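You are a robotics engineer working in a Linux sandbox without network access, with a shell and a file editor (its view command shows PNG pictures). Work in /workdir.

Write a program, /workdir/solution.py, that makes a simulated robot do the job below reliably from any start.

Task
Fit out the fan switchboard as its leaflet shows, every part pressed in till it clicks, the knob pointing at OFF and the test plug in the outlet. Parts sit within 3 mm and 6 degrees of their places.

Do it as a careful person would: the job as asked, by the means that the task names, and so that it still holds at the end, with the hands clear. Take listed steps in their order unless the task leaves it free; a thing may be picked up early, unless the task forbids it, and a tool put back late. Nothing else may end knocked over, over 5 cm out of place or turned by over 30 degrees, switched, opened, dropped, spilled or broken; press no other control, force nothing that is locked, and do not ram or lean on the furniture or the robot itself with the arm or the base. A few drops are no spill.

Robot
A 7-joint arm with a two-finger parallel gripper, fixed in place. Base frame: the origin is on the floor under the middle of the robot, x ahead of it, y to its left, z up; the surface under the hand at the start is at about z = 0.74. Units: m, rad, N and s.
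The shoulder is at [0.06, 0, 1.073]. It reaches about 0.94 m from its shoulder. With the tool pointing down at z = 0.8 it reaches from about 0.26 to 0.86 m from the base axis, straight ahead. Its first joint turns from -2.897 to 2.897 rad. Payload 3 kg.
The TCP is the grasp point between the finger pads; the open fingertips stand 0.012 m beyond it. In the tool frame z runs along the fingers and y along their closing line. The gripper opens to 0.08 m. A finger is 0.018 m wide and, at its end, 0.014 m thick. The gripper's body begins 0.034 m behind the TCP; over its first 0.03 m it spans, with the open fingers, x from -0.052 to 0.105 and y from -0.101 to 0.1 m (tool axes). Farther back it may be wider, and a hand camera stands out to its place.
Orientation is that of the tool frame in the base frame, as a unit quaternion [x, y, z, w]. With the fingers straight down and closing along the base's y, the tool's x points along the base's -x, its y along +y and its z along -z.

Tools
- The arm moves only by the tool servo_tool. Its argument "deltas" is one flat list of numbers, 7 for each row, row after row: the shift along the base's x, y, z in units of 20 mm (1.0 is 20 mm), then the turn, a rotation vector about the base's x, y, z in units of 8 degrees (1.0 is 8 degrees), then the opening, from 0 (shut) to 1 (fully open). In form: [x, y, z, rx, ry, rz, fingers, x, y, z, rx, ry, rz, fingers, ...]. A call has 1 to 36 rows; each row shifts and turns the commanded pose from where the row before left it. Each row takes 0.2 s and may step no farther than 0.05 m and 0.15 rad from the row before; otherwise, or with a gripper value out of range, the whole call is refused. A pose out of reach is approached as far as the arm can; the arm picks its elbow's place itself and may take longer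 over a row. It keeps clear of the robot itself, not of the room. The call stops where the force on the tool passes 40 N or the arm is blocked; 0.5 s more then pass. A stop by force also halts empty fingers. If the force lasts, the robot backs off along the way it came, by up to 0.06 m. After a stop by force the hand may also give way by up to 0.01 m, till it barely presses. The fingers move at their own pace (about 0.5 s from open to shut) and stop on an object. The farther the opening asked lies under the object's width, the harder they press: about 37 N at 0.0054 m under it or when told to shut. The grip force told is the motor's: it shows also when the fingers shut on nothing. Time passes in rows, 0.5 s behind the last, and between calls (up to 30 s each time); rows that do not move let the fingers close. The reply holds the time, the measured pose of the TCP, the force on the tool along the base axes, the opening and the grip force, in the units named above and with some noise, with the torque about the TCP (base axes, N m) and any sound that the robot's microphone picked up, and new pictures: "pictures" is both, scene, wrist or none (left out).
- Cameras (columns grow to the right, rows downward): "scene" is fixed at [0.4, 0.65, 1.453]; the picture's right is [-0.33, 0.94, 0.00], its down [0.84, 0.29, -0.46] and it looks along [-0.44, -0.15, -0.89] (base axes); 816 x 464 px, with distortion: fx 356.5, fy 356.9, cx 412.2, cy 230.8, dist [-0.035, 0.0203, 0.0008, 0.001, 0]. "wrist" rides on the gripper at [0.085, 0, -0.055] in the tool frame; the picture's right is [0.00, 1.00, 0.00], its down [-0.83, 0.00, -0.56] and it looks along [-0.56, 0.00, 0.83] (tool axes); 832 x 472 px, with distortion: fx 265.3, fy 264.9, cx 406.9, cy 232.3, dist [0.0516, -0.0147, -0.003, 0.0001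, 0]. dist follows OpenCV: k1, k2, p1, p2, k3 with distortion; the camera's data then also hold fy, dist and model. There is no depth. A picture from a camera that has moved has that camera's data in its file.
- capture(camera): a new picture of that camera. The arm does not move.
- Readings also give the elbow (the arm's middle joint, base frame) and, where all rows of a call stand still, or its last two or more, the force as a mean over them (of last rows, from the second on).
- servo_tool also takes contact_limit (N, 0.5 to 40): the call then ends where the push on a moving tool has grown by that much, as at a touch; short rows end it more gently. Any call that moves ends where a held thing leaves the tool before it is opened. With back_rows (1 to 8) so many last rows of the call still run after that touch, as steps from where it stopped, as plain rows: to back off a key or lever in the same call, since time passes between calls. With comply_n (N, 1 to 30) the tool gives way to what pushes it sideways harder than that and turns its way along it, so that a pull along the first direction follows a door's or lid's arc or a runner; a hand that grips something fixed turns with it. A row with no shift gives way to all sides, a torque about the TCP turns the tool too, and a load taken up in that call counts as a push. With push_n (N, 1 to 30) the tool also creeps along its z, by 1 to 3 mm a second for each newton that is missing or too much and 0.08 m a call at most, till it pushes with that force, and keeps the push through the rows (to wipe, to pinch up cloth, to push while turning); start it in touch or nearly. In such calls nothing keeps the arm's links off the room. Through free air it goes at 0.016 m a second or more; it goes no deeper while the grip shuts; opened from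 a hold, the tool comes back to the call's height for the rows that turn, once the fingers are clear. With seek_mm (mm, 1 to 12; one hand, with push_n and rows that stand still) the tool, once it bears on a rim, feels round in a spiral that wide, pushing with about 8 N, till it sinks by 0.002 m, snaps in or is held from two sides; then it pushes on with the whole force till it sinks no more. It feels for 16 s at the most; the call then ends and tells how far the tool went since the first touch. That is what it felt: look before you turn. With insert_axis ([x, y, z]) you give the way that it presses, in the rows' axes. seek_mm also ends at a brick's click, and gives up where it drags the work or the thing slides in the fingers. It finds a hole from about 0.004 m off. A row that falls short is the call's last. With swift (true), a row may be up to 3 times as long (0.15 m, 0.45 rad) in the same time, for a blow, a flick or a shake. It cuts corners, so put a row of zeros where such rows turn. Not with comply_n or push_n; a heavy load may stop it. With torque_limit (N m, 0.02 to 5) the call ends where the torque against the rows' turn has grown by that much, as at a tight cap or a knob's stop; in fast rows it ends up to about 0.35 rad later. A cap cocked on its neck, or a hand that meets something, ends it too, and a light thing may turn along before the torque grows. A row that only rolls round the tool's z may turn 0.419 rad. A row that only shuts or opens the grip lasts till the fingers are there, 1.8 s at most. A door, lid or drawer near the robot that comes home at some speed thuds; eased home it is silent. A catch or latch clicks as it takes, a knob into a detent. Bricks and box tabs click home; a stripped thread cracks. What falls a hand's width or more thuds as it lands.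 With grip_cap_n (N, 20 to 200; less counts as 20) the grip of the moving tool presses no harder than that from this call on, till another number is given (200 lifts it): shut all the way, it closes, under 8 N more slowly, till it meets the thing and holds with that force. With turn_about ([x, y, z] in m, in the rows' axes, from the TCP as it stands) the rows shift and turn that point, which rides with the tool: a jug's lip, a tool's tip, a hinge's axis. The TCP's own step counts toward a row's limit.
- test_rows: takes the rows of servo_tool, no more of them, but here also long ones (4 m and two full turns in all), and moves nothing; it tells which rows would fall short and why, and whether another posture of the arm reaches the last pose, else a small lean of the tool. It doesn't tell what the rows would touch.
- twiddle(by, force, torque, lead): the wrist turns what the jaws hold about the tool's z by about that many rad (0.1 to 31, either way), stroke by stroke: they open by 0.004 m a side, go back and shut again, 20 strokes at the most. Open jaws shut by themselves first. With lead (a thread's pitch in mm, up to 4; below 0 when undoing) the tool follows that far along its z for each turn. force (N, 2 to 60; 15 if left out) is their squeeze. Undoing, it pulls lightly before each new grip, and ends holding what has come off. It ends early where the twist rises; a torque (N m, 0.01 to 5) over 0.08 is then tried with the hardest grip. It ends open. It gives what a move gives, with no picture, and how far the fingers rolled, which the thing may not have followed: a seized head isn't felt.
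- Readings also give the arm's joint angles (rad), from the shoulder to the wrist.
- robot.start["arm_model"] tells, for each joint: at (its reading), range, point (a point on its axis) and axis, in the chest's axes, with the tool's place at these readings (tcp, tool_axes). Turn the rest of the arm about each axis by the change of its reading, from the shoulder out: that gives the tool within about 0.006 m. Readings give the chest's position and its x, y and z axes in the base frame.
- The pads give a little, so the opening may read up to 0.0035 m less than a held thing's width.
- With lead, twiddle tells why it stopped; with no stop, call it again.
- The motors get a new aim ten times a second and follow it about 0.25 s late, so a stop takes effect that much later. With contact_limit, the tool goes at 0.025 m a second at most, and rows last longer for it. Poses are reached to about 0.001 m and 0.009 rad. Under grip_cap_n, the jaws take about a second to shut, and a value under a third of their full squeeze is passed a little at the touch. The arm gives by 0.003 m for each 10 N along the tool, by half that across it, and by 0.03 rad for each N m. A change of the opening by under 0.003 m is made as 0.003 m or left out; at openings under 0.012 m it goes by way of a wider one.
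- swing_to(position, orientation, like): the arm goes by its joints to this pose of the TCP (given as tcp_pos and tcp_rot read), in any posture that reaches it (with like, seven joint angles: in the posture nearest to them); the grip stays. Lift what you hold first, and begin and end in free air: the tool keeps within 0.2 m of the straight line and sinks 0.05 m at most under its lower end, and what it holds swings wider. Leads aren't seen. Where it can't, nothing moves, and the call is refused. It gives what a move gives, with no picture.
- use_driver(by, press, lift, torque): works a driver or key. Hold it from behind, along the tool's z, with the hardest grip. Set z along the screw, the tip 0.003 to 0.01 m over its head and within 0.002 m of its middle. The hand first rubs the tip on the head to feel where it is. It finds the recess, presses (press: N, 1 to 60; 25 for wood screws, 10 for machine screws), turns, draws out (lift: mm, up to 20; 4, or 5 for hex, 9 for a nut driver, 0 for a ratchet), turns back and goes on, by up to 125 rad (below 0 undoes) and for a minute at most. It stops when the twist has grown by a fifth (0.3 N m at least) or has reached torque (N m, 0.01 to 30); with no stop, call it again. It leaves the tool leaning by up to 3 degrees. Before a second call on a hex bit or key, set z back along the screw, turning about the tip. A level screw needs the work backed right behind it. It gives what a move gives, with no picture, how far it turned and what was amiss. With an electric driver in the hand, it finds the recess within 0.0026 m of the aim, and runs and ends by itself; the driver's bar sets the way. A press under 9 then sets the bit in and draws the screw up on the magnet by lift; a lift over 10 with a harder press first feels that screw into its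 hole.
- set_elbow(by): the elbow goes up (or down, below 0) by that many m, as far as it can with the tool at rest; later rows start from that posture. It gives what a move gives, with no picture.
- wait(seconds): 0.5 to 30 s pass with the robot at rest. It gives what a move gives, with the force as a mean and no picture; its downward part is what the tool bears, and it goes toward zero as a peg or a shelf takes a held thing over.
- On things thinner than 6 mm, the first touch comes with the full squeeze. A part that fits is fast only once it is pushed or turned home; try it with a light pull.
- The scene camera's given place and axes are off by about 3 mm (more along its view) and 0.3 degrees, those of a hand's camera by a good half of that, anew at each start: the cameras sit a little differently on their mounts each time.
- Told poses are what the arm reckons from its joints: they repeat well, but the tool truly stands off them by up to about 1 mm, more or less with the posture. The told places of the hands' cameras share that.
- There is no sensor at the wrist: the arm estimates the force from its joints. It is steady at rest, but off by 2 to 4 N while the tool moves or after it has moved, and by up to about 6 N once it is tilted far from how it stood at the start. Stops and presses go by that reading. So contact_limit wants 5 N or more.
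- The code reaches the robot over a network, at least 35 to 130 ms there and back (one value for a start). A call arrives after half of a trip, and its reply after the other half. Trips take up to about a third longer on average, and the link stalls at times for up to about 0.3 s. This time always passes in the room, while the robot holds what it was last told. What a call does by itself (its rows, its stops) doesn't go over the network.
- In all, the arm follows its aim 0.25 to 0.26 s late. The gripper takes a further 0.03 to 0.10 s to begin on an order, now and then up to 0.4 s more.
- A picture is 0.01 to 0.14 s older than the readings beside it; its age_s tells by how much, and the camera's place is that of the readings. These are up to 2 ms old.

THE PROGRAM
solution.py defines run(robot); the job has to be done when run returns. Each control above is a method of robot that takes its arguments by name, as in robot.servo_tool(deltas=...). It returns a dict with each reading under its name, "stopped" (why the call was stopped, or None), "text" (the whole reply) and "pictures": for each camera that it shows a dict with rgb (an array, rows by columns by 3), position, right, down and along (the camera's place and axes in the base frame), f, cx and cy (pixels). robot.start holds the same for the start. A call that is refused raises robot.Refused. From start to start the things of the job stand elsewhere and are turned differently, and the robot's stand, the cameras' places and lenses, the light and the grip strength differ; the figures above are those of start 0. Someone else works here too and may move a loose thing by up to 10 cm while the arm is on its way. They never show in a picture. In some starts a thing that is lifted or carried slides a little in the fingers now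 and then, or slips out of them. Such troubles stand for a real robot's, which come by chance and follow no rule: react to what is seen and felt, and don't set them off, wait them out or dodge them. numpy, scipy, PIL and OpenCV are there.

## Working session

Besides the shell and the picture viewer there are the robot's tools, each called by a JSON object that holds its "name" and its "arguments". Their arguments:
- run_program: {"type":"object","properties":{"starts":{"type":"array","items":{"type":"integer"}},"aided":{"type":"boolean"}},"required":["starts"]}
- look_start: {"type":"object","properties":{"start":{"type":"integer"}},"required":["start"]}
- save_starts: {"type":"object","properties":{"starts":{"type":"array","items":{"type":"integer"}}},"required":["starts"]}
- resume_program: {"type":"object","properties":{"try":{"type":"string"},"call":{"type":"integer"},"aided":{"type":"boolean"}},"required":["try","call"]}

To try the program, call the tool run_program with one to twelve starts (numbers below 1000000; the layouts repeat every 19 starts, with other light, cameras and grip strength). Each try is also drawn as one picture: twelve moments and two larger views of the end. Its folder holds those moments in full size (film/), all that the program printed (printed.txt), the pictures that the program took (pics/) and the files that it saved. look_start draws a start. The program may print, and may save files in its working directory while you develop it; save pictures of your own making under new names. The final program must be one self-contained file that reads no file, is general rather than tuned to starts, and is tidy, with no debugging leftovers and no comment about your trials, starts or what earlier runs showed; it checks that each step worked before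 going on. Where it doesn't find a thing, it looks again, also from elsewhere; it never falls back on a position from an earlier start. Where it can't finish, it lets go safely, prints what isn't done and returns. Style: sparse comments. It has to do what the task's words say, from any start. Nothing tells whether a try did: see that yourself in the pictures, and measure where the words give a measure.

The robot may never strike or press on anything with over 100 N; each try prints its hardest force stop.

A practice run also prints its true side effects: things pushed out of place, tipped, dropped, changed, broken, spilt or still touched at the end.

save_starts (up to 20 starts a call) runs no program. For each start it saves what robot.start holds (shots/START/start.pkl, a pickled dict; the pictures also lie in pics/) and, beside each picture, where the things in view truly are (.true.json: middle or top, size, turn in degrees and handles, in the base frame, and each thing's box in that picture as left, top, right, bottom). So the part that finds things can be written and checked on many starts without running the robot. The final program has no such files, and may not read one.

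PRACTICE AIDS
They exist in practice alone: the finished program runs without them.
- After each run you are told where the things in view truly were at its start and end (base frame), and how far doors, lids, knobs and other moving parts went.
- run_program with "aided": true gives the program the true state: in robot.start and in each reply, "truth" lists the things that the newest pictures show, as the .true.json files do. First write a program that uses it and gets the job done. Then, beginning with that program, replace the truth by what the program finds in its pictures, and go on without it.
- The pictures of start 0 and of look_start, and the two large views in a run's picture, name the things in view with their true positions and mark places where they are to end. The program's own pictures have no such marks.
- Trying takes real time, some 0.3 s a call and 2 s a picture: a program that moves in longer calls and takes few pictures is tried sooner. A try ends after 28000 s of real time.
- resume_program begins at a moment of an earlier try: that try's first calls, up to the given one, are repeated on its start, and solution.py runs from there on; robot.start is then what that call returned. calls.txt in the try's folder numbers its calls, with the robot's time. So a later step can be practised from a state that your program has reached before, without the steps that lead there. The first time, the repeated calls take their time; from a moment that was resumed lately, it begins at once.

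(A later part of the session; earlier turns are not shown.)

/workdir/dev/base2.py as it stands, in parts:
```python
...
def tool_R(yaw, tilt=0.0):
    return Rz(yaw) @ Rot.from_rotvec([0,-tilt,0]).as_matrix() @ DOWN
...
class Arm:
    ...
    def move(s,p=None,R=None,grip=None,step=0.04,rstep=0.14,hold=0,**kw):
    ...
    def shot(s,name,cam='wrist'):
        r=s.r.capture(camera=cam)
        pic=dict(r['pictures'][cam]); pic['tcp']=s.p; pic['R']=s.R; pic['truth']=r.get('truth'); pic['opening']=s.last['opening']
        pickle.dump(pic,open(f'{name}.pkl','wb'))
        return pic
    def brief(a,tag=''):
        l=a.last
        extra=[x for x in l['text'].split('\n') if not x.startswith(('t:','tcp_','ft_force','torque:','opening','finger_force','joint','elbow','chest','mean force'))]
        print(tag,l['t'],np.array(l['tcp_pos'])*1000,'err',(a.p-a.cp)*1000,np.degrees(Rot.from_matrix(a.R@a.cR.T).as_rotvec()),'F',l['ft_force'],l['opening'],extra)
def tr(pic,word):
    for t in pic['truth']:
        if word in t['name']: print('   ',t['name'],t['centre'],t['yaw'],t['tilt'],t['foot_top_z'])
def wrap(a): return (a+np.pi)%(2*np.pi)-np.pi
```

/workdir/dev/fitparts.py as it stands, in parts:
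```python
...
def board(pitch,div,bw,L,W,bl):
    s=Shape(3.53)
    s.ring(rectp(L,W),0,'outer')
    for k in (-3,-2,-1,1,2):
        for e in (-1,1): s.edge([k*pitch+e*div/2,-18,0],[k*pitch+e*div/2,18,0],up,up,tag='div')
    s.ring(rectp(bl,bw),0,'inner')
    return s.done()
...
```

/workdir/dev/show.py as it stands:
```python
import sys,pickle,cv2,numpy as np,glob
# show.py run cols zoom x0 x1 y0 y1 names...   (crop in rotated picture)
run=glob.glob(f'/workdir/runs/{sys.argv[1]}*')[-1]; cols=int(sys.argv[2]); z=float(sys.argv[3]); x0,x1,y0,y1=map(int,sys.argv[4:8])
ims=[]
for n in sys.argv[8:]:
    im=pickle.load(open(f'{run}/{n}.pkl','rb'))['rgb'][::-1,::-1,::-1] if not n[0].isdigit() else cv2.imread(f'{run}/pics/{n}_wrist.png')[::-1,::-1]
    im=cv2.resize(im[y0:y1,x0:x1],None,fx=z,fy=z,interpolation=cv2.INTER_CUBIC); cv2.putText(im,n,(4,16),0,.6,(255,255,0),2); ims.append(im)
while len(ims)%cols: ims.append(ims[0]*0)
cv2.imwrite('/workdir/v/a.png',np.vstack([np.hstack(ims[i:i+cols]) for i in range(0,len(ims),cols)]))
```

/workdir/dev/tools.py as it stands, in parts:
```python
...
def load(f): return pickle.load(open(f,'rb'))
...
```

View /workdir/v/a.png

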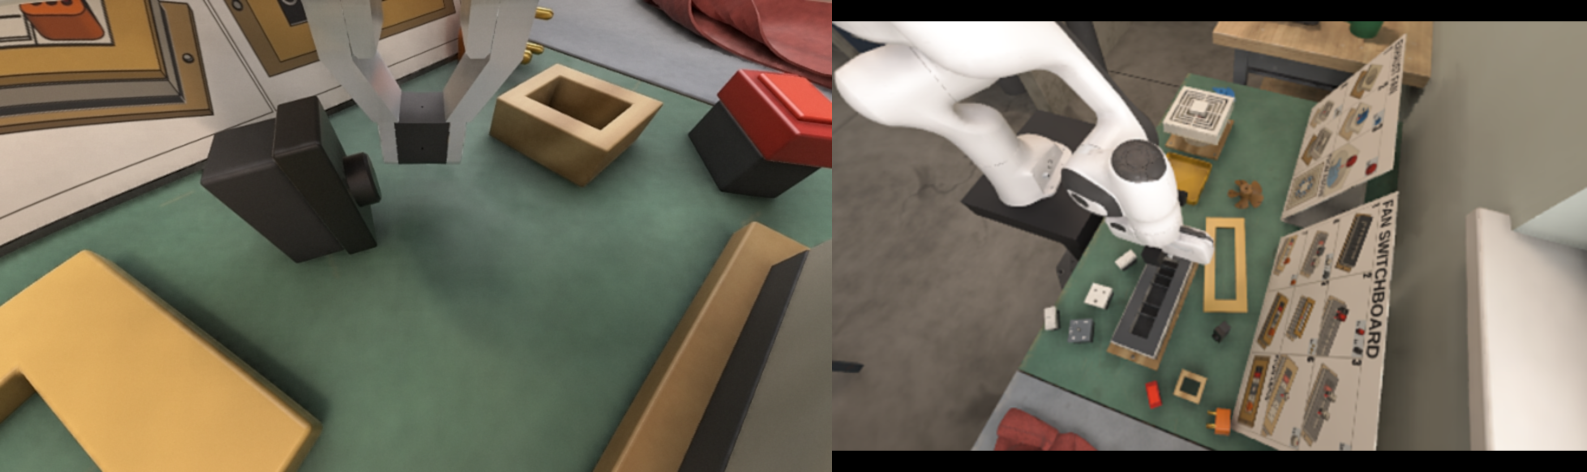

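```bash
cd /workdir; cat dev/base2.py > solution.py; cat >> solution.py <<'EOF'
def run(robot):
    a=Arm(robot); a.grip=0.72
    a.brief(); tr(a.shot('a'),'fuse')
    a.move([0.301,0.614,0.772],step=0.015); a.brief(); tr(a.shot('b'),'fuse')
EOF
```

```text
(no output)
```

{"name": "resume_program", "arguments": {"try": "005_start0", "call": 2, "aided": true}}

```text
start 0: the program ran to its end; ended at 7 s after 3 calls; force stops 0; side effects: sb fuse is still touched; picture: runs/006_start0/film.png
truly, at the start (base frame, m): black fuse module middle [0.301, 0.614, 0.758], turned 48.0 degrees; red lamp module middle [0.411, 0.535, 0.755], turned 127.0 degrees; white switch module middle [0.177, 0.364, 0.756], turned -118.0 degrees; grey regulator module middle [0.351, 0.345, 0.759], turned -158.0 degrees; white switch module middle [0.35, 0.273, 0.756], turned 125.0 degrees; white outlet module middle [0.273, 0.346, 0.754], turned -86.0 degrees; cover frame middle [0.101, 0.578, 0.745], turned 18.0 degrees; speed knob middle [0.061, 0.318, 0.749], turned 138.0 degrees; orange test plug middle [0.413, 0.664, 0.756], turned 14.0 degrees; cracked impeller middle [-0.093, 0.57, 0.756], turned 0.0 degrees; yellow scrap tray middle [-0.085, 0.395, 0.752], turned 0.0 degrees; white grille middle [-0.26, 0.385, 0.822], turned 0.0 degrees; exhaust fan leaflet middle [-0.26, 0.769, 0.873], turned 0.0 degrees; switchboard leaflet middle [0.207, 0.783, 0.873], turned 0.0 degrees
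truly, at the end (base frame, m): black fuse module middle [0.255, 0.639, 0.759], turned 47.0 degrees; red lamp module middle [0.411, 0.535, 0.755], turned 127.0 degrees; white switch module middle [0.177, 0.364, 0.756], turned -118.0 degrees; grey regulator module middle [0.351, 0.345, 0.759], turned -158.0 degrees; white switch module middle [0.35, 0.273, 0.756], turned 125.0 degrees; white outlet module middle [0.273, 0.346, 0.754], turned -86.0 degrees; cover frame middle [0.101, 0.578, 0.745], turned 18.0 degrees; speed knob middle [0.061, 0.318, 0.749], turned 138.0 degrees; orange test plug middle [0.413, 0.664, 0.756], turned 14.0 degrees; switchboard leaflet middle [0.207, 0.783, 0.873], turned 0.0 degrees; red t-shirt middle [0.608, 0.462, 0.757], its own corners (two of the hem, then the upper outer ends) [[0.667, 0.558, 0.757], [0.521, 0.499, 0.753], [0.555, 0.287, 0.761], [0.646, 0.331, 0.784]], the middle of its top edge [0.648, 0.416, 0.741], 36% lying open; cracked impeller middle [-0.093, 0.57, 0.756], turned 0.0 degrees; yellow scrap tray middle [-0.085, 0.395, 0.752], turned 0.0 degrees
 4.9 [300.  614.3 840. ] err [0. 0. 0.] [0. 0. 0.] F [-0.2, 1.3, 2.7] 0.058 []
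    black fuse module [0.253, 0.637, 0.758] 47.0 0 [0.74, 0.776]
 6.6 [302.5 616.5 780.6] err [1.5 2.5 8.6] [1.05 0.47 0.25] F [0.5, 0.6, 15.5] 0.058 []
    black fuse module [0.255, 0.639, 0.759] 47.0 6 [0.74, 0.778]
```

```bash
cd /workdir; cat dev/base2.py > solution.py; cat >> solution.py <<'EOF'
def find(a,name,near):
    T=[t for t in a.shot('tmp')['truth'] if t['name']==name]
    return min(T,key=lambda t:np.linalg.norm(np.array(t['centre'])-near))
def run(robot):
    a=Arm(robot)
    T=robot.start['truth']
    a.move([0.2,0.465,0.9],tool_R(np.pi/2))
    plan=[(0,-3.5,0,dict(push_n=20,seek_mm=3)),(1,-2.5,1.2,dict(push_n=20,seek_mm=3)),(2,-1.5,-1.5,dict(push_n=10,seek_mm=3)),(4,1.5,0,dict(push_n=10,comply_n=2)),(3,0,0,dict(push_n=25,seek_mm=2)),(5,3,1,dict(push_n=15,seek_mm=3))]
    for i,slot,off,kw in plan:
        t=T[i]
        for _ in range(2):
            c=t['centre']; y=np.radians(t['yaw']); flip=0
            if abs(wrap(y-np.pi/2))>np.pi/2: flip=np.pi
            y=np.pi/2+wrap(y+flip-np.pi/2)
            a.move([c[0],c[1],0.83],tool_R(y),grip=0.72)
            t=find(a,t['name'],c)
        a.move([c[0],c[1],0.772],step=0.015); a.shot(f'm{i}_pre')
        a.move(grip=0); a.brief(t['name']); a.shot(f'm{i}_grip')
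        a.move([c[0],c[1],0.835])
        b=np.array([0.2353+slot*0.0225+off*1e-3,0.4644])
        a.move((a.cp+[*b,0.835])/2,tool_R((y+flip)/2))
        a.move([*b,0.835],tool_R(flip))
        a.move([*b,0.8135],step=0.01); a.brief('above'); a.shot(f'm{i}_above')
        if a.last['opening']<0.04: return
        a.move(hold=2 if 'seek_mm' in kw else 15,**kw); a.brief('seek'); tr(a.shot(f'm{i}_seek'),t['name'])
        for k in range(12):
            if a.last['ft_force'][2]>26: break
            a.move(a.cp-[0,0,0.003],hold=1); a.brief('push')
        a.move(a.cp+[0,0,0.007],hold=1)
        a.move(grip=0.72)
        a.move([*b,0.84]); tr(a.shot(f'm{i}_done'),t['name'])
        a.move(R=tool_R(np.pi/2))
EOF
```

```text
(no output)
```

{"name": "run_program", "arguments": {"starts": [0], "aided": true}}

```text
start 0: the program ran to its end; ended at 188 s after 145 calls; force stops 0; side effects: none; picture: runs/007_start0/film.png
truly, at the start (base frame, m): black fuse module middle [0.301, 0.614, 0.758], turned 48.0 degrees; red lamp module middle [0.411, 0.535, 0.755], turned 127.0 degrees; white switch module middle [0.177, 0.364, 0.756], turned -118.0 degrees; grey regulator module middle [0.351, 0.345, 0.759], turned -158.0 degrees; white switch module middle [0.35, 0.273, 0.756], turned 125.0 degrees; white outlet module middle [0.273, 0.346, 0.754], turned -86.0 degrees; cover frame middle [0.101, 0.578, 0.745], turned 18.0 degrees; speed knob middle [0.061, 0.318, 0.749], turned 138.0 degrees; orange test plug middle [0.413, 0.664, 0.756], turned 14.0 degrees; cracked impeller middle [-0.093, 0.57, 0.756], turned 0.0 degrees; yellow scrap tray middle [-0.085, 0.395, 0.752], turned 0.0 degrees; white grille middle [-0.26, 0.385, 0.822],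 turned 0.0 degrees; exhaust fan leaflet middle [-0.26, 0.769, 0.873], turned 0.0 degrees; switchboard leaflet middle [0.207, 0.783, 0.873], turned 0.0 degrees
truly, at the end (base frame, m): black fuse module middle [0.156, 0.465, 0.78], turned 1.0 degrees; red lamp module middle [0.179, 0.465, 0.777], turned -1.0 degrees; white switch module middle [0.201, 0.465, 0.778], turned 0.0 degrees; grey regulator module middle [0.235, 0.465, 0.783], turned 0.0 degrees; white switch module middle [0.269, 0.465, 0.779], turned 0.0 degrees; white outlet module middle [0.302, 0.465, 0.777], turned 0.0 degrees; cover frame middle [0.101, 0.578, 0.745], turned 18.0 degrees; speed knob middle [0.061, 0.318, 0.749], turned 138.0 degrees; orange test plug middle [0.413, 0.664, 0.756], turned 14.0 degrees; red t-shirt middle [0.608, 0.462, 0.757], its own corners (two of the hem, then the upper outer ends) [[0.667, 0.558, 0.757], [0.521, 0.499, 0.753], [0.555, 0.287, 0.761], [0.646, 0.331, 0.784]], the middle of its top edge [0.648, 0.416, 0.741], 36% lying open; switchboard leaflet middle [0.207, 0.79, 0.873], turned 0.0 degrees; yellow scrap tray middle [-0.085, 0.395, 0.752], turned 0.0 degrees; cracked impeller middle [-0.093, 0.57, 0.756], turned 0.0 degrees
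rr [0.  0.  2.6] [-2.98  1.37  0.  ] F [-3.0, -2.2, 14.9] 0.0442 []
push 109.9 [269.3 466.1 797.7] err [0.2 0.  4.6] [-2.86  1.37  0.  ] F [-4.3, -3.5, 19.1] 0.0442 []
push 111.0 [269.2 466.  794.4] err [ 0.1 -0.1  4.3] [-2.64  1.26 -0.11] F [-5.9, -3.2, 19.4] 0.0442 ['heard: snap']
push 112.0 [269.2 466.  794.3] err [ 0.1 -0.1  7.2] [-2.52  1.26 -0.11] F [-6.8, -5.7, 26.3] 0.0442 []
    white switch module [0.201, 0.465, 0.778] 0.0 0 [0.762, 0.795]
    white switch module [0.269, 0.465, 0.779] 0.0 1 [0.762, 0.795]
grey regulator module 125.8 [351.8 344.4 769.5] err [ 0.8 -0.6 -2.5] [-3.42  0.15  0.04] F [-0.9, 1.1, 0.3] 0.0442 []
above 133.6 [235.9 463.9 810.1] err [ 0.6 -0.5 -3.4] [ 3.21 -1.26 -0.34] F [-1.8, 0.3, 1.0] 0.0442 []
seek 151.0 [236.1 465.5 793.3] err [0. 0. 0.] [ 0.23 -0.34  0.8 ] F [-1.2, 1.1, 2.1] 0.0442 ['the tool went since the first touch: [0.0004, 0.0007, -0.001]', 'stopped in row 3: it sank and bears again, or is held from two sides; the commanded pose is now the measured one']
    grey regulator module [0.235, 0.465, 0.783] 0.0 2 [0.763, 0.803]
push 152.2 [236.  465.5 792.2] err [-0.1  0.   1.9] [ 0.11 -0.34  0.8 ] F [-1.4, -1.7, 10.3] 0.0442 []
push 153.3 [236.  465.6 792.2] err [-0.1  0.1  4.9] [-0.   -0.34  0.8 ] F [-2.0, -3.7, 18.4] 0.0442 []
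push 154.3 [236.  465.6 792.1] err [-0.1  0.1  7.8] [-0.   -0.23  0.8 ] F [-2.4, -6.3, 27.0] 0.0442 []
    grey regulator module [0.235, 0.465, 0.783] 0.0 0 [0.763, 0.802]
white outlet module 167.1 [273.3 345.8 770.6] err [ 0.3 -0.2 -1.4] [-0.07 -0.25  0.78] F [-2.2, -0.7, 1.3] 0.0448 []
above 173.4 [303.7 464.9 812.1] err [-0.1  0.5 -1.4] [ 0.11 -0.23  0.69] F [-1.3, 1.0, 3.3] 0.0448 []
seek 176.8 [302.3 465.2 792.9] err [0. 0. 0.] [ 0.11 -0.23  1.26] F [-0.5, 1.8, 2.9] 0.0448 ['the tool went since the first touch: [-0.0005, -0.0005, -0.0166]', 'heard: snap', 'stopped in row 3: it sank and bears again, or is held from two sides; the commanded pose is now the measured one']
    white outlet module [0.302, 0.465, 0.777] 0.0 0 [0.762, 0.791]
push 178.0 [302.3 465.2 792.9] err [0. 0. 3.] [ 0.11 -0.23  1.26] F [-1.4, -0.4, 9.1] 0.0448 []
push 179.0 [302.3 465.2 792.9] err [0. 0. 6.] [ 0.11 -0.23  1.26] F [-2.4, -2.9, 17.2] 0.0448 []
push 180.1 [302.3 465.2 792.9] err [0. 0. 9.] [ 0.23 -0.23  1.26] F [-3.5, -5.3, 24.6] 0.0448 []
push 181.1 [302.4 465.2 792.8] err [ 0.1  0.  11.9] [ 0.23 -0.23  1.26] F [-4.3, -7.7, 32.5] 0.0448 []
    white outlet module [0.302, 0.465, 0.777] 0.0 0 [0.762, 0.791]
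```

```bash
cd /workdir; head -c 5500 $(ls -d runs/* | tail -1)/printed.txt
```

```text
black fuse module 9.7 [268.3 658.2 771.3] err [-0.7  0.2 -0.7] [0.16 0.2  0.05] F [-0.9, 0.2, -0.3] 0.0442 []
above 15.2 [155.5 464.4 812.7] err [-1.05  0.   -0.8 ] [-0.11 -0.11  0.  ] F [-2.2, 0.8, 0.7] 0.0442 []
seek 19.3 [155.9 464.9 793.5] err [0. 0. 0.] [0.11 0.11 0.23] F [-2.1, 0.8, 5.1] 0.0442 ['the tool went since the first touch: [0.0001, -0.0005, -0.0113]', 'heard: snap', 'stopped in row 3: it sank and bears again, or is held from two sides; the commanded pose is now the measured one']
    black fuse module [0.156, 0.465, 0.78] 1.0 0 [0.762, 0.798]
push 20.5 [155.9 464.9 793.5] err [0. 0. 3.] [0.11 0.11 0.23] F [-2.2, -0.8, 10.1] 0.0442 []
push 21.5 [155.8 464.9 793.4] err [-0.1  0.   5.9] [0.11 0.11 0.23] F [-3.1, -3.3, 17.4] 0.0442 []
push 22.6 [155.8 465.  793.4] err [-0.1  0.1  8.9] [0.11 0.11 0.23] F [-3.6, -6.1, 25.2] 0.0442 []
push 23.6 [155.8 465.  793.3] err [-0.1  0.1 11.8] [0.11 0.11 0.23] F [-4.0, -8.3, 33.0] 0.0442 []
    black fuse module [0.156, 0.465, 0.78] 1.0 0 [0.762, 0.798]
red lamp module 36.8 [410.6 535.  771.9] err [-0.4  0.  -0.1] [-0.05 -0.1   0.18] F [0.1, -0.8, -0.9] 0.0442 []
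above 43.8 [180.4 465.1 813. ] err [ 0.15  0.7  -0.5 ] [0.23 0.11 0.11] F [-1.3, 0.5, 1.2] 0.0442 []
seek 49.2 [179.  464.7 793.3] err [0. 0. 0.] [ 0.11  0.34 -0.46] F [0.0, 0.4, 3.7] 0.0442 ['the tool went since the first touch: [-0.0006, -0.0008, -0.017]', 'heard: snap', 'stopped in row 3: it sank and bears again, or is held from two sides; the commanded pose is now the measured one']
    red lamp module [0.179, 0.465, 0.777] -1.0 0 [0.762, 0.793]
push 50.4 [179.  464.7 793.3] err [0. 0. 3.] [ 0.11  0.34 -0.46] F [0.0, -1.6, 8.5] 0.0442 []
push 51.4 [179.  464.8 793.3] err [0.  0.1 6. ] [ 0.11  0.34 -0.46] F [-0.6, -4.3, 16.2] 0.0442 []
push 52.4 [179.  464.8 793.2] err [0.  0.1 8.9] [ 0.11  0.34 -0.46] F [-1.5, -6.8, 23.8] 0.0442 []
push 53.5 [179.  464.9 793.2] err [ 0.   0.2 11.9] [ 0.11  0.34 -0.46] F [-2.2, -9.2, 31.2] 0.0442 []
    red lamp module [0.179, 0.465, 0.777] 0.0 0 [0.762, 0.793]
white switch module 65.9 [177.3 364.1 771.4] err [ 0.3  0.1 -0.6] [-0.49  0.37 -0.41] F [-1.7, -1.5, 2.4] 0.0442 []
above 72.9 [200.  465.3 813.1] err [-0.05  0.9  -0.4 ] [-0.11 -0.34 -0.8 ] F [0.9, 0.5, 0.8] 0.0442 []
seek 78.1 [201.2 464.8 798.4] err [0. 0. 0.] [ 0.8  -1.03  0.34] F [0.9, 0.3, 2.6] 0.0442 ['the tool went since the first touch: [0.0005, -0.0002, -0.012]', 'stopped in row 3: it sank and bears again, or is held from two sides; the commanded pose is now the measured one']
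    white switch module [0.201, 0.465, 0.783] 0.0 1 [0.767, 0.8]
    white switch module [0.35, 0.273, 0.756] 125.0 0 [0.74, 0.772]
push 79.2 [201.2 464.8 798.4] err [0. 0. 3.] [ 0.69 -1.03  0.34] F [0.0, -1.8, 9.6] 0.0442 []
push 80.3 [201.2 464.8 797.5] err [0.  0.  5.1] [ 0.69 -1.15  0.34] F [-0.2, -3.5, 15.8] 0.0442 []
push 81.3 [201.3 465.  793.6] err [0.1 0.2 4.2] [ 0.57 -0.92  0.23] F [0.2, -2.1, 13.1] 0.0442 ['heard: snap']
push 82.4 [201.3 465.1 793.5] err [0.1 0.3 7.1] [ 0.34 -0.92  0.34] F [-0.5, -4.0, 20.5] 0.0442 []
push 83.4 [201.3 465.2 793.2] err [0.1 0.4 9.8] [ 0.34 -1.03  0.34] F [-0.8, -6.0, 28.5] 0.0442 []
    white switch module [0.201, 0.465, 0.778] 0.0 0 [0.762, 0.795]
    white switch module [0.35, 0.273, 0.756] 125.0 0 [0.74, 0.772]
white switch module 96.5 [350.  273.7 771.9] err [ 0.   0.7 -0.1] [-0.33 -1.12  0.49] F [-1.4, 1.6, 1.6] 0.0442 []
above 103.5 [268.4 465.2 813.8] err [-0.65  0.8   0.3 ] [-0.92  1.15  0.69] F [-0.3, -0.9, 0.6] 0.0442 []
seek 107.5 [269.1 466.1 799.1] err [0. 0. 0.] [-2.98  1.37  0.  ] F [-1.9, 0.1, 9.6] 0.0442 []
    white switch module [0.201, 0.465, 0.778] 0.0 0 [0.762, 0.795]
    white switch module [0.269, 0.465, 0.784] 0.0 2 [0.766, 0.801]
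push 108.9 [269.1 466.1 798.7] err [0.  0.  2.6] [-2.98  1.37  0.  ] F [-3.0, -2.2, 14.9] 0.0442 []
push 109.9 [269.3 466.1 797.7] err [0.2 0.  4.6] [-2.86  1.37  0.  ] F [-4.3, -3.5, 19.1] 0.0442 []
push 111.0 [269.2 466.  794.4] err [ 0.1 -0.1  4.3] [-2.64  1.26 -0.11] F [-5.9, -3.2, 19.4] 0.0442 ['heard: snap']
push 112.0 [269.2 466.  794.3] err [ 0.1 -0.1  7.2] [-2.52  1.26 -0.11] F [-6.8, -5.7, 26.3] 0.0442 []
    white switch module [0.201, 0.465, 0.778] 0.0 0 [0.762, 0.795]
    white switch module [0.269, 0.465, 0.779] 0.0 1 [0.762, 0.795]
grey regulator module 125.8 [351.8 344.4 769.5] err [ 0.8 -0.6 -2.5] [-3.42  0.15  0.04] F [-0.9, 1.1, 0.3] 0.0442 []
above 133.6 [235.9 463.9 810.1] err [ 0.6 -0.5 -3.4] [ 3.21 -1.26 -0.34] F [-1.8, 0.3, 1.0] 0.0442 []
seek 151.0 [236.1 465.5 793.3] err [0. 0. 0.] [ 0.23 -0.34  0.8 ] F [-1.2, 1.1, 2.1] 0.0442 ['the tool went since the first touch: [0.0004, 0.0007, -0.001]', 'stopped in row 3: it sank and bears again, or is held from two sides; the commanded pose is now the measured one']
    grey regulator module [0.235, 0.465, 0.783] 0.0 2 [0.763, 0.803]
push 152.2 [236.  465.5 792.2] err [-0.1  0.   1.9] [ 0.11 -0.34  0.8 ] F [-1.4, -1.7, 10.3] 0.0442 []
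push 153.3 [236.  465.6 792.2] err [-0.1  0.1  4.9] [-0.   -0.34  0.8 ] F [-2.0, -3.7, 18.4] 0.0442 []
push 154.3 [236.  465.6 792.1] err [-0.1  0.1  7.8] [-0.   -0.23  0.8 ] F [-2.4, -6.3, 27.0] 0.0442 []
    grey regulator module [0.235, 0.465, 0.783] 0.0 0 [0.763, 0.802]
white outlet module 167.1 [273.3 345.8 770.6] err [ 0.3 -0.2 -1.4] [-0.07 -0.25  0.78] F [-2.2, -0.7, 1.3] 0.0448 []
above 173.4 [303.7 464.9 812.1] err [-0.1  0.5 -1.4] [ 0.11 -0.23  0.69] F [-1.3, 1.0, 3.3] 0.0448 []
seek 176.8 [302.3 465.2 792.9] err 
```

```bash
cd /workdir; cat dev/base2.py > solution.py; cat >> solution.py <<'EOF'
def find(a,name):
    return [t for t in a.shot('tmp')['truth'] if t['name']==name][0]
def press(a,lim=26,st=0.003,tag='push'):
    for k in range(12):
        if a.last['ft_force'][2]>lim: break
        a.move(a.cp-[0,0,st],hold=1); a.brief(tag)
def run(robot):
    a=Arm(robot); a.grip=0.72
    a.move([0.2353,0.465,0.83],tool_R(np.pi/2),grip=0.2)
    a.move([0.2353,0.465,0.806]); press(a,22)
    a.move([0.2353,0.465,0.85]); tr(a.shot('reg'),'regul')
    t=find(a,'cover frame'); y=np.radians(t['yaw']); c=np.array(t['centre'])+0.104*np.array([np.cos(y),np.sin(y),0])
    a.move([c[0],c[1],0.83],tool_R(y+np.pi/2),grip=0.55); tr(a.shot('f0'),'frame')
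    a.move([c[0],c[1],0.757],step=0.015); a.brief()
    a.move(grip=0); a.brief('grip'); a.shot('f1')
    a.move([c[0],c[1],0.83],step=0.015,hold=2); a.brief('up'); tr(a.shot('f2'),'frame')
    b=[0.2353+0.104,0.4648]
    a.move([*b,0.83],tool_R(np.pi/2),step=0.02); a.brief(); tr(a.shot('f3'),'frame')
    a.move([*b,0.813],step=0.01); a.brief(); tr(a.shot('f4'),'frame')
    for z in (0.809,0.806,0.8035):
        a.move([*b,z],step=0.002,hold=1); a.brief(); tr(a.shot(f'f5_{int(z*1000)}'),'frame')
    a.move(grip=0.45); a.brief('open'); a.move([*b,0.84]); tr(a.shot('f6'),'frame')
    a.move([0.2353,0.4648,0.84],tool_R(0),grip=0.72); a.shot('f7')
    a.move([0.2353,0.4648,0.812]); press(a,28)
    a.move([0.2353,0.4648,0.84]); tr(a.shot('f8'),'frame')
    t=find(a,'speed knob'); c=t['centre']; y=np.radians(t['yaw'])
    a.move([c[0],c[1],0.84],tool_R(y-np.pi/2),grip=0.5); tr(a.shot('k0'),'knob')
    a.move([c[0],c[1],0.758],step=0.015); a.move(grip=0); a.brief('grip'); a.shot('k1')
    a.move([c[0],c[1],0.85]); a.move([0.2353,0.465,0.85],tool_R(-np.pi/2+np.pi/2*1.0)); tr(a.shot('k2'),'knob')
    a.move(R=tool_R(np.radians(-30))); a.brief(); print(a.last['joint angles'])
    a.move([0.2353,0.465,0.822],tool_R(0),step=0.01); a.brief(); tr(a.shot('k3'),'knob')
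    a.move(hold=2,push_n=20,seek_mm=3); a.brief('seek'); tr(a.shot('k4'),'knob')
EOF
```

```text
(no output)
```

{"name": "resume_program", "arguments": {"try": "007_start0", "call": 145, "aided": true}}

```text
start 0: the program ran to its end; ended at 238 s after 52 calls; force stops 0; side effects: sb cover is still touched; sb knob is still touched; picture: runs/008_start0/film.png
truly, at the start (base frame, m): black fuse module middle [0.301, 0.614, 0.758], turned 48.0 degrees; red lamp module middle [0.411, 0.535, 0.755], turned 127.0 degrees; white switch module middle [0.177, 0.364, 0.756], turned -118.0 degrees; grey regulator module middle [0.351, 0.345, 0.759], turned -158.0 degrees; white switch module middle [0.35, 0.273, 0.756], turned 125.0 degrees; white outlet module middle [0.273, 0.346, 0.754], turned -86.0 degrees; cover frame middle [0.101, 0.578, 0.745], turned 18.0 degrees; speed knob middle [0.061, 0.318, 0.749], turned 138.0 degrees; orange test plug middle [0.413, 0.664, 0.756], turned 14.0 degrees; cracked impeller middle [-0.093, 0.57, 0.756], turned 0.0 degrees; yellow scrap tray middle [-0.085, 0.395, 0.752], turned 0.0 degrees; white grille middle [-0.26, 0.385, 0.822], turned 0.0 degrees; exhaust fan leaflet middle [-0.26, 0.769, 0.873], turned 0.0 degrees; switchboard leaflet middle [0.207, 0.783, 0.873], turned 0.0 degrees
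truly, at the end (base frame, m): black fuse module middle [0.156, 0.465, 0.78], turned 1.0 degrees; red lamp module middle [0.179, 0.465, 0.778], turned -1.0 degrees; white switch module middle [0.201, 0.465, 0.778], turned 0.0 degrees; grey regulator module middle [0.235, 0.465, 0.782], turned 0.0 degrees; white switch module middle [0.269, 0.465, 0.779], turned 0.0 degrees; white outlet module middle [0.302, 0.465, 0.777], turned 0.0 degrees; cover frame middle [0.235, 0.464, 0.794], turned 1.0 degrees; speed knob middle [0.235, 0.465, 0.803], turned 89.0 degrees; orange test plug middle [0.413, 0.664, 0.756], turned 14.0 degrees; switchboard leaflet middle [0.207, 0.79, 0.873], turned 0.0 degrees; yellow scrap tray middle [-0.085, 0.395, 0.752], turned 0.0 degrees; cracked impeller middle [-0.093, 0.57, 0.756], turned 0.0 degrees; red t-shirt middle [0.608, 0.462, 0.757], its own corners (two of the hem, then the upper outer ends) [[0.667, 0.558, 0.757], [0.521, 0.499, 0.753], [0.555, 0.287, 0.761], [0.646, 0.331, 0.784]], the middle of its top edge [0.648, 0.416, 0.741], 36% lying open
[-0.1, 1.5, 1.5] 0.0437 []
grip 200.0 [200.1 610.2 757.2] err [0.19 0.06 0.2 ] [0.16 0.03 0.39] F [-0.1, 1.3, 0.8] 0.0258 []
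up 202.2 [200.1 609.9 830.1] err [ 0.19 -0.24  0.1 ] [0.16 0.03 0.39] F [-0.5, 1.4, -1.9] 0.0258 []
    cover frame [0.101, 0.577, 0.818] 18.0 0 [0.813, 0.823]
 205.3 [340.  464.6 830.3] err [ 0.7 -0.2  0.3] [ 0.08 -0.24  0.4 ] F [-1.6, 1.0, -0.7] 0.0258 []
    cover frame [0.236, 0.464, 0.817] 0.0 0 [0.812, 0.823]
 206.5 [340.1 464.7 813.1] err [ 0.8 -0.1  0.1] [ 0.08 -0.24  0.49] F [0.0, 0.8, -0.4] 0.0258 []
    cover frame [0.236, 0.464, 0.8] 0.0 0 [0.795, 0.806]
 207.8 [340.1 464.5 809.2] err [ 0.8 -0.3  0.2] [ 0.08 -0.24  0.49] F [-1.2, 0.8, 1.1] 0.0258 []
    cover frame [0.236, 0.464, 0.796] 0.0 0 [0.791, 0.802]
 209.4 [340.2 464.7 807.7] err [ 0.9 -0.1  1.7] [0.16 0.16 0.4 ] F [-0.1, 1.9, 4.0] 0.0258 []
    cover frame [0.236, 0.464, 0.796] 0.0 0 [0.79, 0.802]
 210.8 [340.3 464.8 805.6] err [1.  0.  2.1] [0.4  0.24 0.4 ] F [0.5, 0.0, 5.9] 0.0258 []
    cover frame [0.236, 0.464, 0.796] 0.0 2 [0.787, 0.806]
open 212.3 [340.1 464.7 805.6] err [ 0.8 -0.1  2.1] [0.4  0.24 0.4 ] F [-1.1, 0.7, 1.0] 0.0358 []
    cover frame [0.235, 0.464, 0.792] 0.0 9 [0.78, 0.805]
push 218.4 [235.3 464.9 812.1] err [0.  0.1 3.1] [0.   0.   0.34] F [-1.4, -1.0, 7.8] 0.0577 []
push 219.4 [235.4 464.9 811.9] err [0.1 0.1 5.9] [0.11 0.11 0.34] F [-2.6, -3.9, 15.5] 0.0577 []
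push 220.4 [235.5 464.9 811.7] err [0.2 0.1 8.7] [0.23 0.23 0.23] F [-3.6, -6.8, 23.5] 0.0577 []
push 221.4 [235.6 464.9 811.6] err [ 0.3  0.1 11.6] [0.34 0.34 0.23] F [-4.6, -8.6, 28.3] 0.0577 []
    cover frame [0.236, 0.464, 0.792] 1.0 9 [0.78, 0.805]
    speed knob [0.061, 0.318, 0.749] 138.0 0 [0.74, 0.757]
grip 227.7 [ 60.3 317.6 757.5] err [-0.7 -0.4 -0.5] [-0.21 -0.09  0.52] F [-1.4, 3.4, 1.0] 0.023 []
    speed knob [0.236, 0.465, 0.841] 90.0 0 [0.833, 0.85]
 232.8 [235. 465. 850.] err [-0.3  0.   0. ] [0.09 0.33 0.68] F [-0.5, 0.4, -0.9] 0.023 []
[0.897, 0.26, 0.295, 2.409, -0.15, 0.489, 1.827]
 234.2 [235.1 464.8 822.4] err [-0.2 -0.2  0.4] [-0.11  0.23  0.11] F [-0.6, 0.3, 2.0] 0.023 []
    speed knob [0.235, 0.465, 0.813] 89.0 0 [0.805, 0.822]
seek 237.4 [234.9 465.4 811.7] err [0. 0. 0.] [ 1.03  0.69 -0.34] F [-0.4, 1.0, 2.3] 0.023 ['the tool went since the first touch: [-0.0003, 0.0, -0.0051]', 'stopped in row 3: it sank and bears again, or is held from two sides; the commanded pose is now the measured one']
    speed knob [0.235, 0.465, 0.803] 89.0 1 [0.794, 0.812]
```

```bash
cd /workdir; head -c 2500 $(ls -d runs/* | tail -1)/printed.txt;  python3 dev/show.py 008 2 1.1 60 790 40 330 f1 f2 f4 f5_803 f6 f8 k1 k4
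```

```text
push 191.2 [235.  464.8 804.4] err [-0.3 -0.2  1.4] [-0.   -0.32  0.49] F [-1.1, 1.0, 3.3] 0.0157 []
push 192.2 [235.  464.8 804.3] err [-0.3 -0.2  4.3] [-0.   -0.32  0.49] F [-2.2, -1.5, 10.4] 0.0157 []
push 193.3 [235.1 464.8 804.1] err [-0.2 -0.2  7.1] [-0.   -0.32  0.49] F [-3.3, -3.8, 17.9] 0.0157 []
push 194.3 [235.1 464.7 803.3] err [-0.2 -0.3  9.3] [-0.   -0.16  0.65] F [-3.5, -6.0, 25.2] 0.016 ['heard: snap']
    grey regulator module [0.235, 0.465, 0.782] 0.0 0 [0.762, 0.801]
    cover frame [0.101, 0.578, 0.745] 18.0 0 [0.74, 0.75]
 198.9 [200.1 610.2 757.2] err [0.19 0.06 0.2 ] [0.07 0.09 0.39] F [-0.1, 1.5, 1.5] 0.0437 []
grip 200.0 [200.1 610.2 757.2] err [0.19 0.06 0.2 ] [0.16 0.03 0.39] F [-0.1, 1.3, 0.8] 0.0258 []
up 202.2 [200.1 609.9 830.1] err [ 0.19 -0.24  0.1 ] [0.16 0.03 0.39] F [-0.5, 1.4, -1.9] 0.0258 []
    cover frame [0.101, 0.577, 0.818] 18.0 0 [0.813, 0.823]
 205.3 [340.  464.6 830.3] err [ 0.7 -0.2  0.3] [ 0.08 -0.24  0.4 ] F [-1.6, 1.0, -0.7] 0.0258 []
    cover frame [0.236, 0.464, 0.817] 0.0 0 [0.812, 0.823]
 206.5 [340.1 464.7 813.1] err [ 0.8 -0.1  0.1] [ 0.08 -0.24  0.49] F [0.0, 0.8, -0.4] 0.0258 []
    cover frame [0.236, 0.464, 0.8] 0.0 0 [0.795, 0.806]
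 207.8 [340.1 464.5 809.2] err [ 0.8 -0.3  0.2] [ 0.08 -0.24  0.49] F [-1.2, 0.8, 1.1] 0.0258 []
    cover frame [0.236, 0.464, 0.796] 0.0 0 [0.791, 0.802]
 209.4 [340.2 464.7 807.7] err [ 0.9 -0.1  1.7] [0.16 0.16 0.4 ] F [-0.1, 1.9, 4.0] 0.0258 []
    cover frame [0.236, 0.464, 0.796] 0.0 0 [0.79, 0.802]
 210.8 [340.3 464.8 805.6] err [1.  0.  2.1] [0.4  0.24 0.4 ] F [0.5, 0.0, 5.9] 0.0258 []
    cover frame [0.236, 0.464, 0.796] 0.0 2 [0.787, 0.806]
open 212.3 [340.1 464.7 805.6] err [ 0.8 -0.1  2.1] [0.4  0.24 0.4 ] F [-1.1, 0.7, 1.0] 0.0358 []
    cover frame [0.235, 0.464, 0.792] 0.0 9 [0.78, 0.805]
push 218.4 [235.3 464.9 812.1] err [0.  0.1 3.1] [0.   0.   0.34] F [-1.4, -1.0, 7.8] 0.0577 []
push 219.4 [235.4 464.9 811.9] err [0.1 0.1 5.9] [0.11 0.11 0.34] F [-2.6, -3.9, 15.5] 0.0577 []
push 220.4 [235.5 464.9 811.7] err [0.2 0.1 8.7] [0.23 0.23 0.23] F [-3.6, -6.8, 23.5] 0.0577 []
push 221.4 [235.6 464.9 811.6] err [ 0.3  0.1 11.6] [0.34 0.34 0.23] F [-4.6, -8.6, 28.3] 0.0577 []
    cover frame [0.236, 0.464, 0.792] 1.0 9 [0.78, 0.805]
    speed knob [0.061, 0.318, 0.749] 138.0 0 [0.74, 0.757]
grip 227.7 [ 60.3 317.6 757.5] err [-0.7 -0.4 -0.5] [-0.21 -0.09  0.52] F [-1.4, 3.4, 1.0] 0.023 []
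    speed knob [0.236, 0.465, 0.841] 90.0 0 [0.833, 0.85]
 232.8 [23
```

View /workdir/v/a.png

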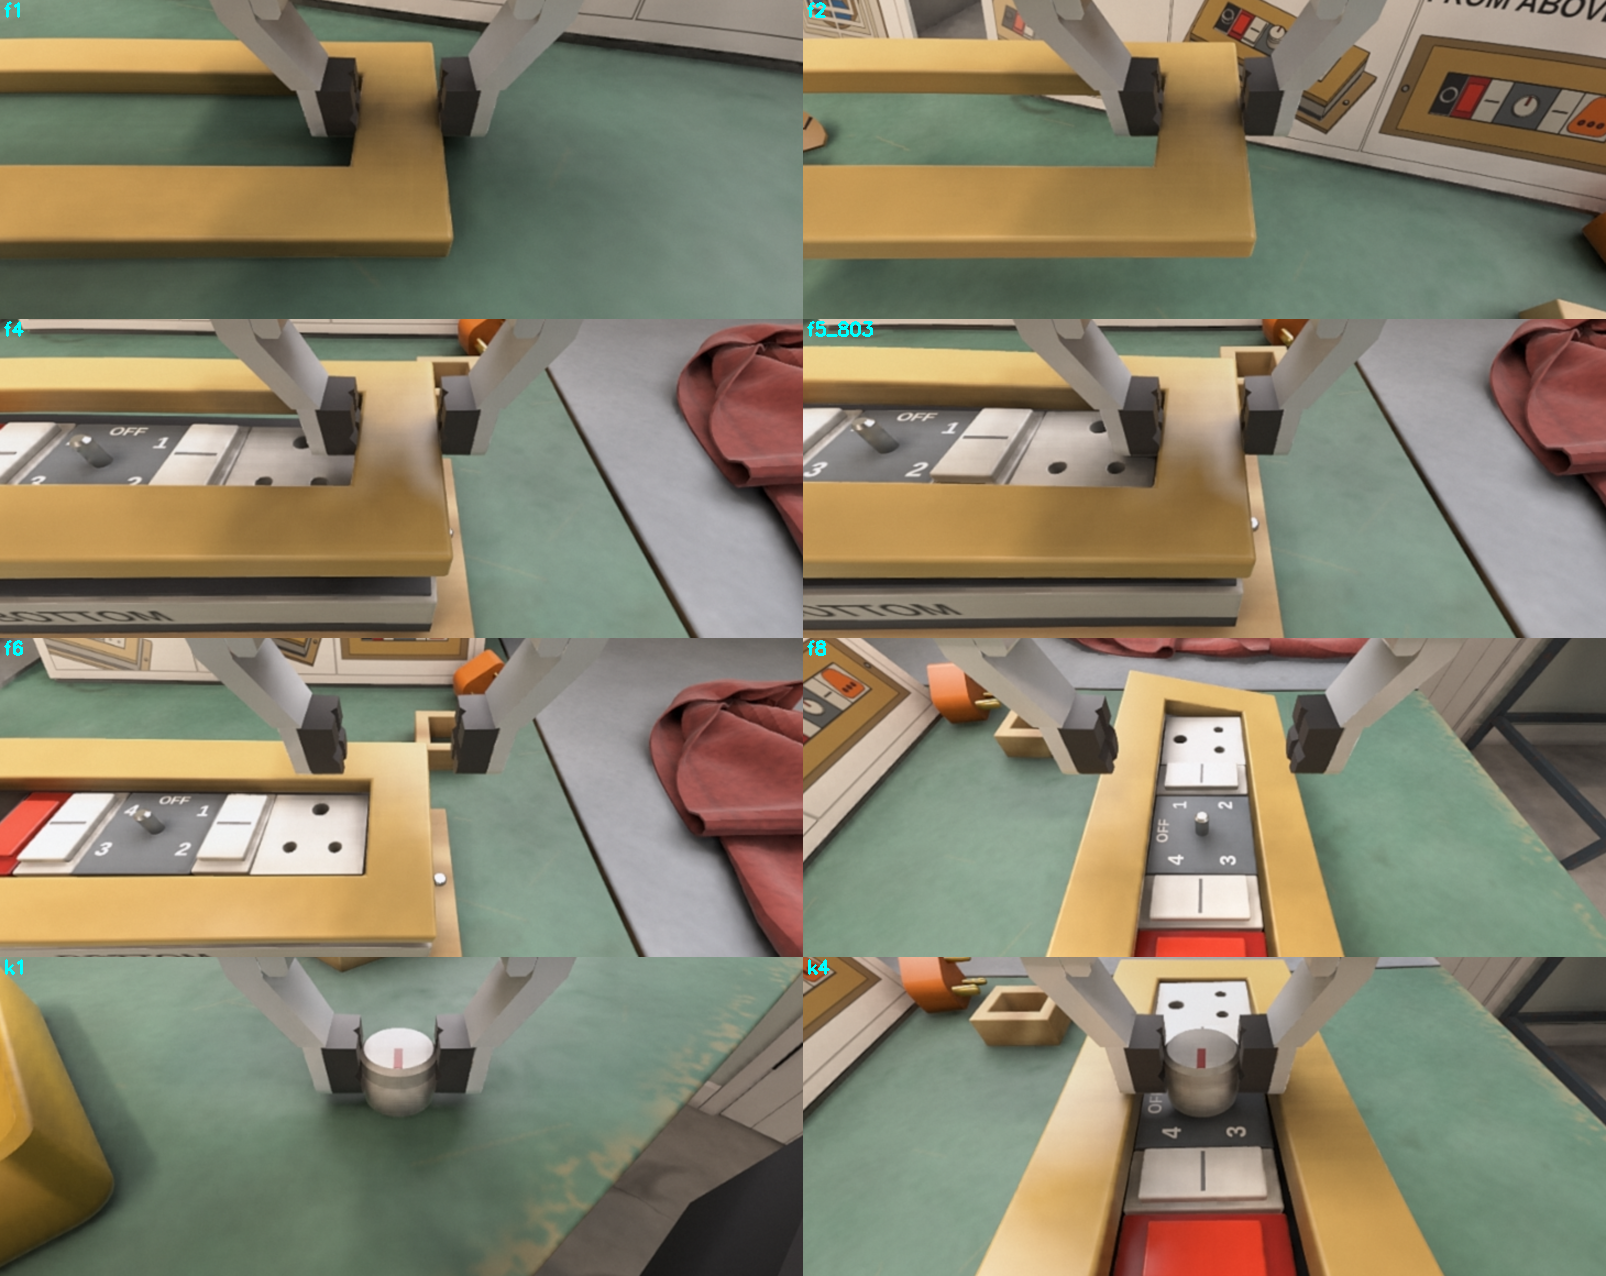

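```bash
cd /workdir
python3 -c "
import pickle,cv2,numpy as np
ims=[cv2.resize(pickle.load(open(f'shots/{s}/start.pkl','rb'))['pictures']['wrist']['rgb'][::-1,::-1,::-1],None,fx=.5,fy=.5,interpolation=cv2.INTER_AREA) for s in range(19)]
ims.append(ims[0]*0)
cv2.imwrite('v/a.png',np.vstack([np.hstack(ims[i:i+4]) for i in range(0,20,4)]))
"
```

```text
(no output)
```

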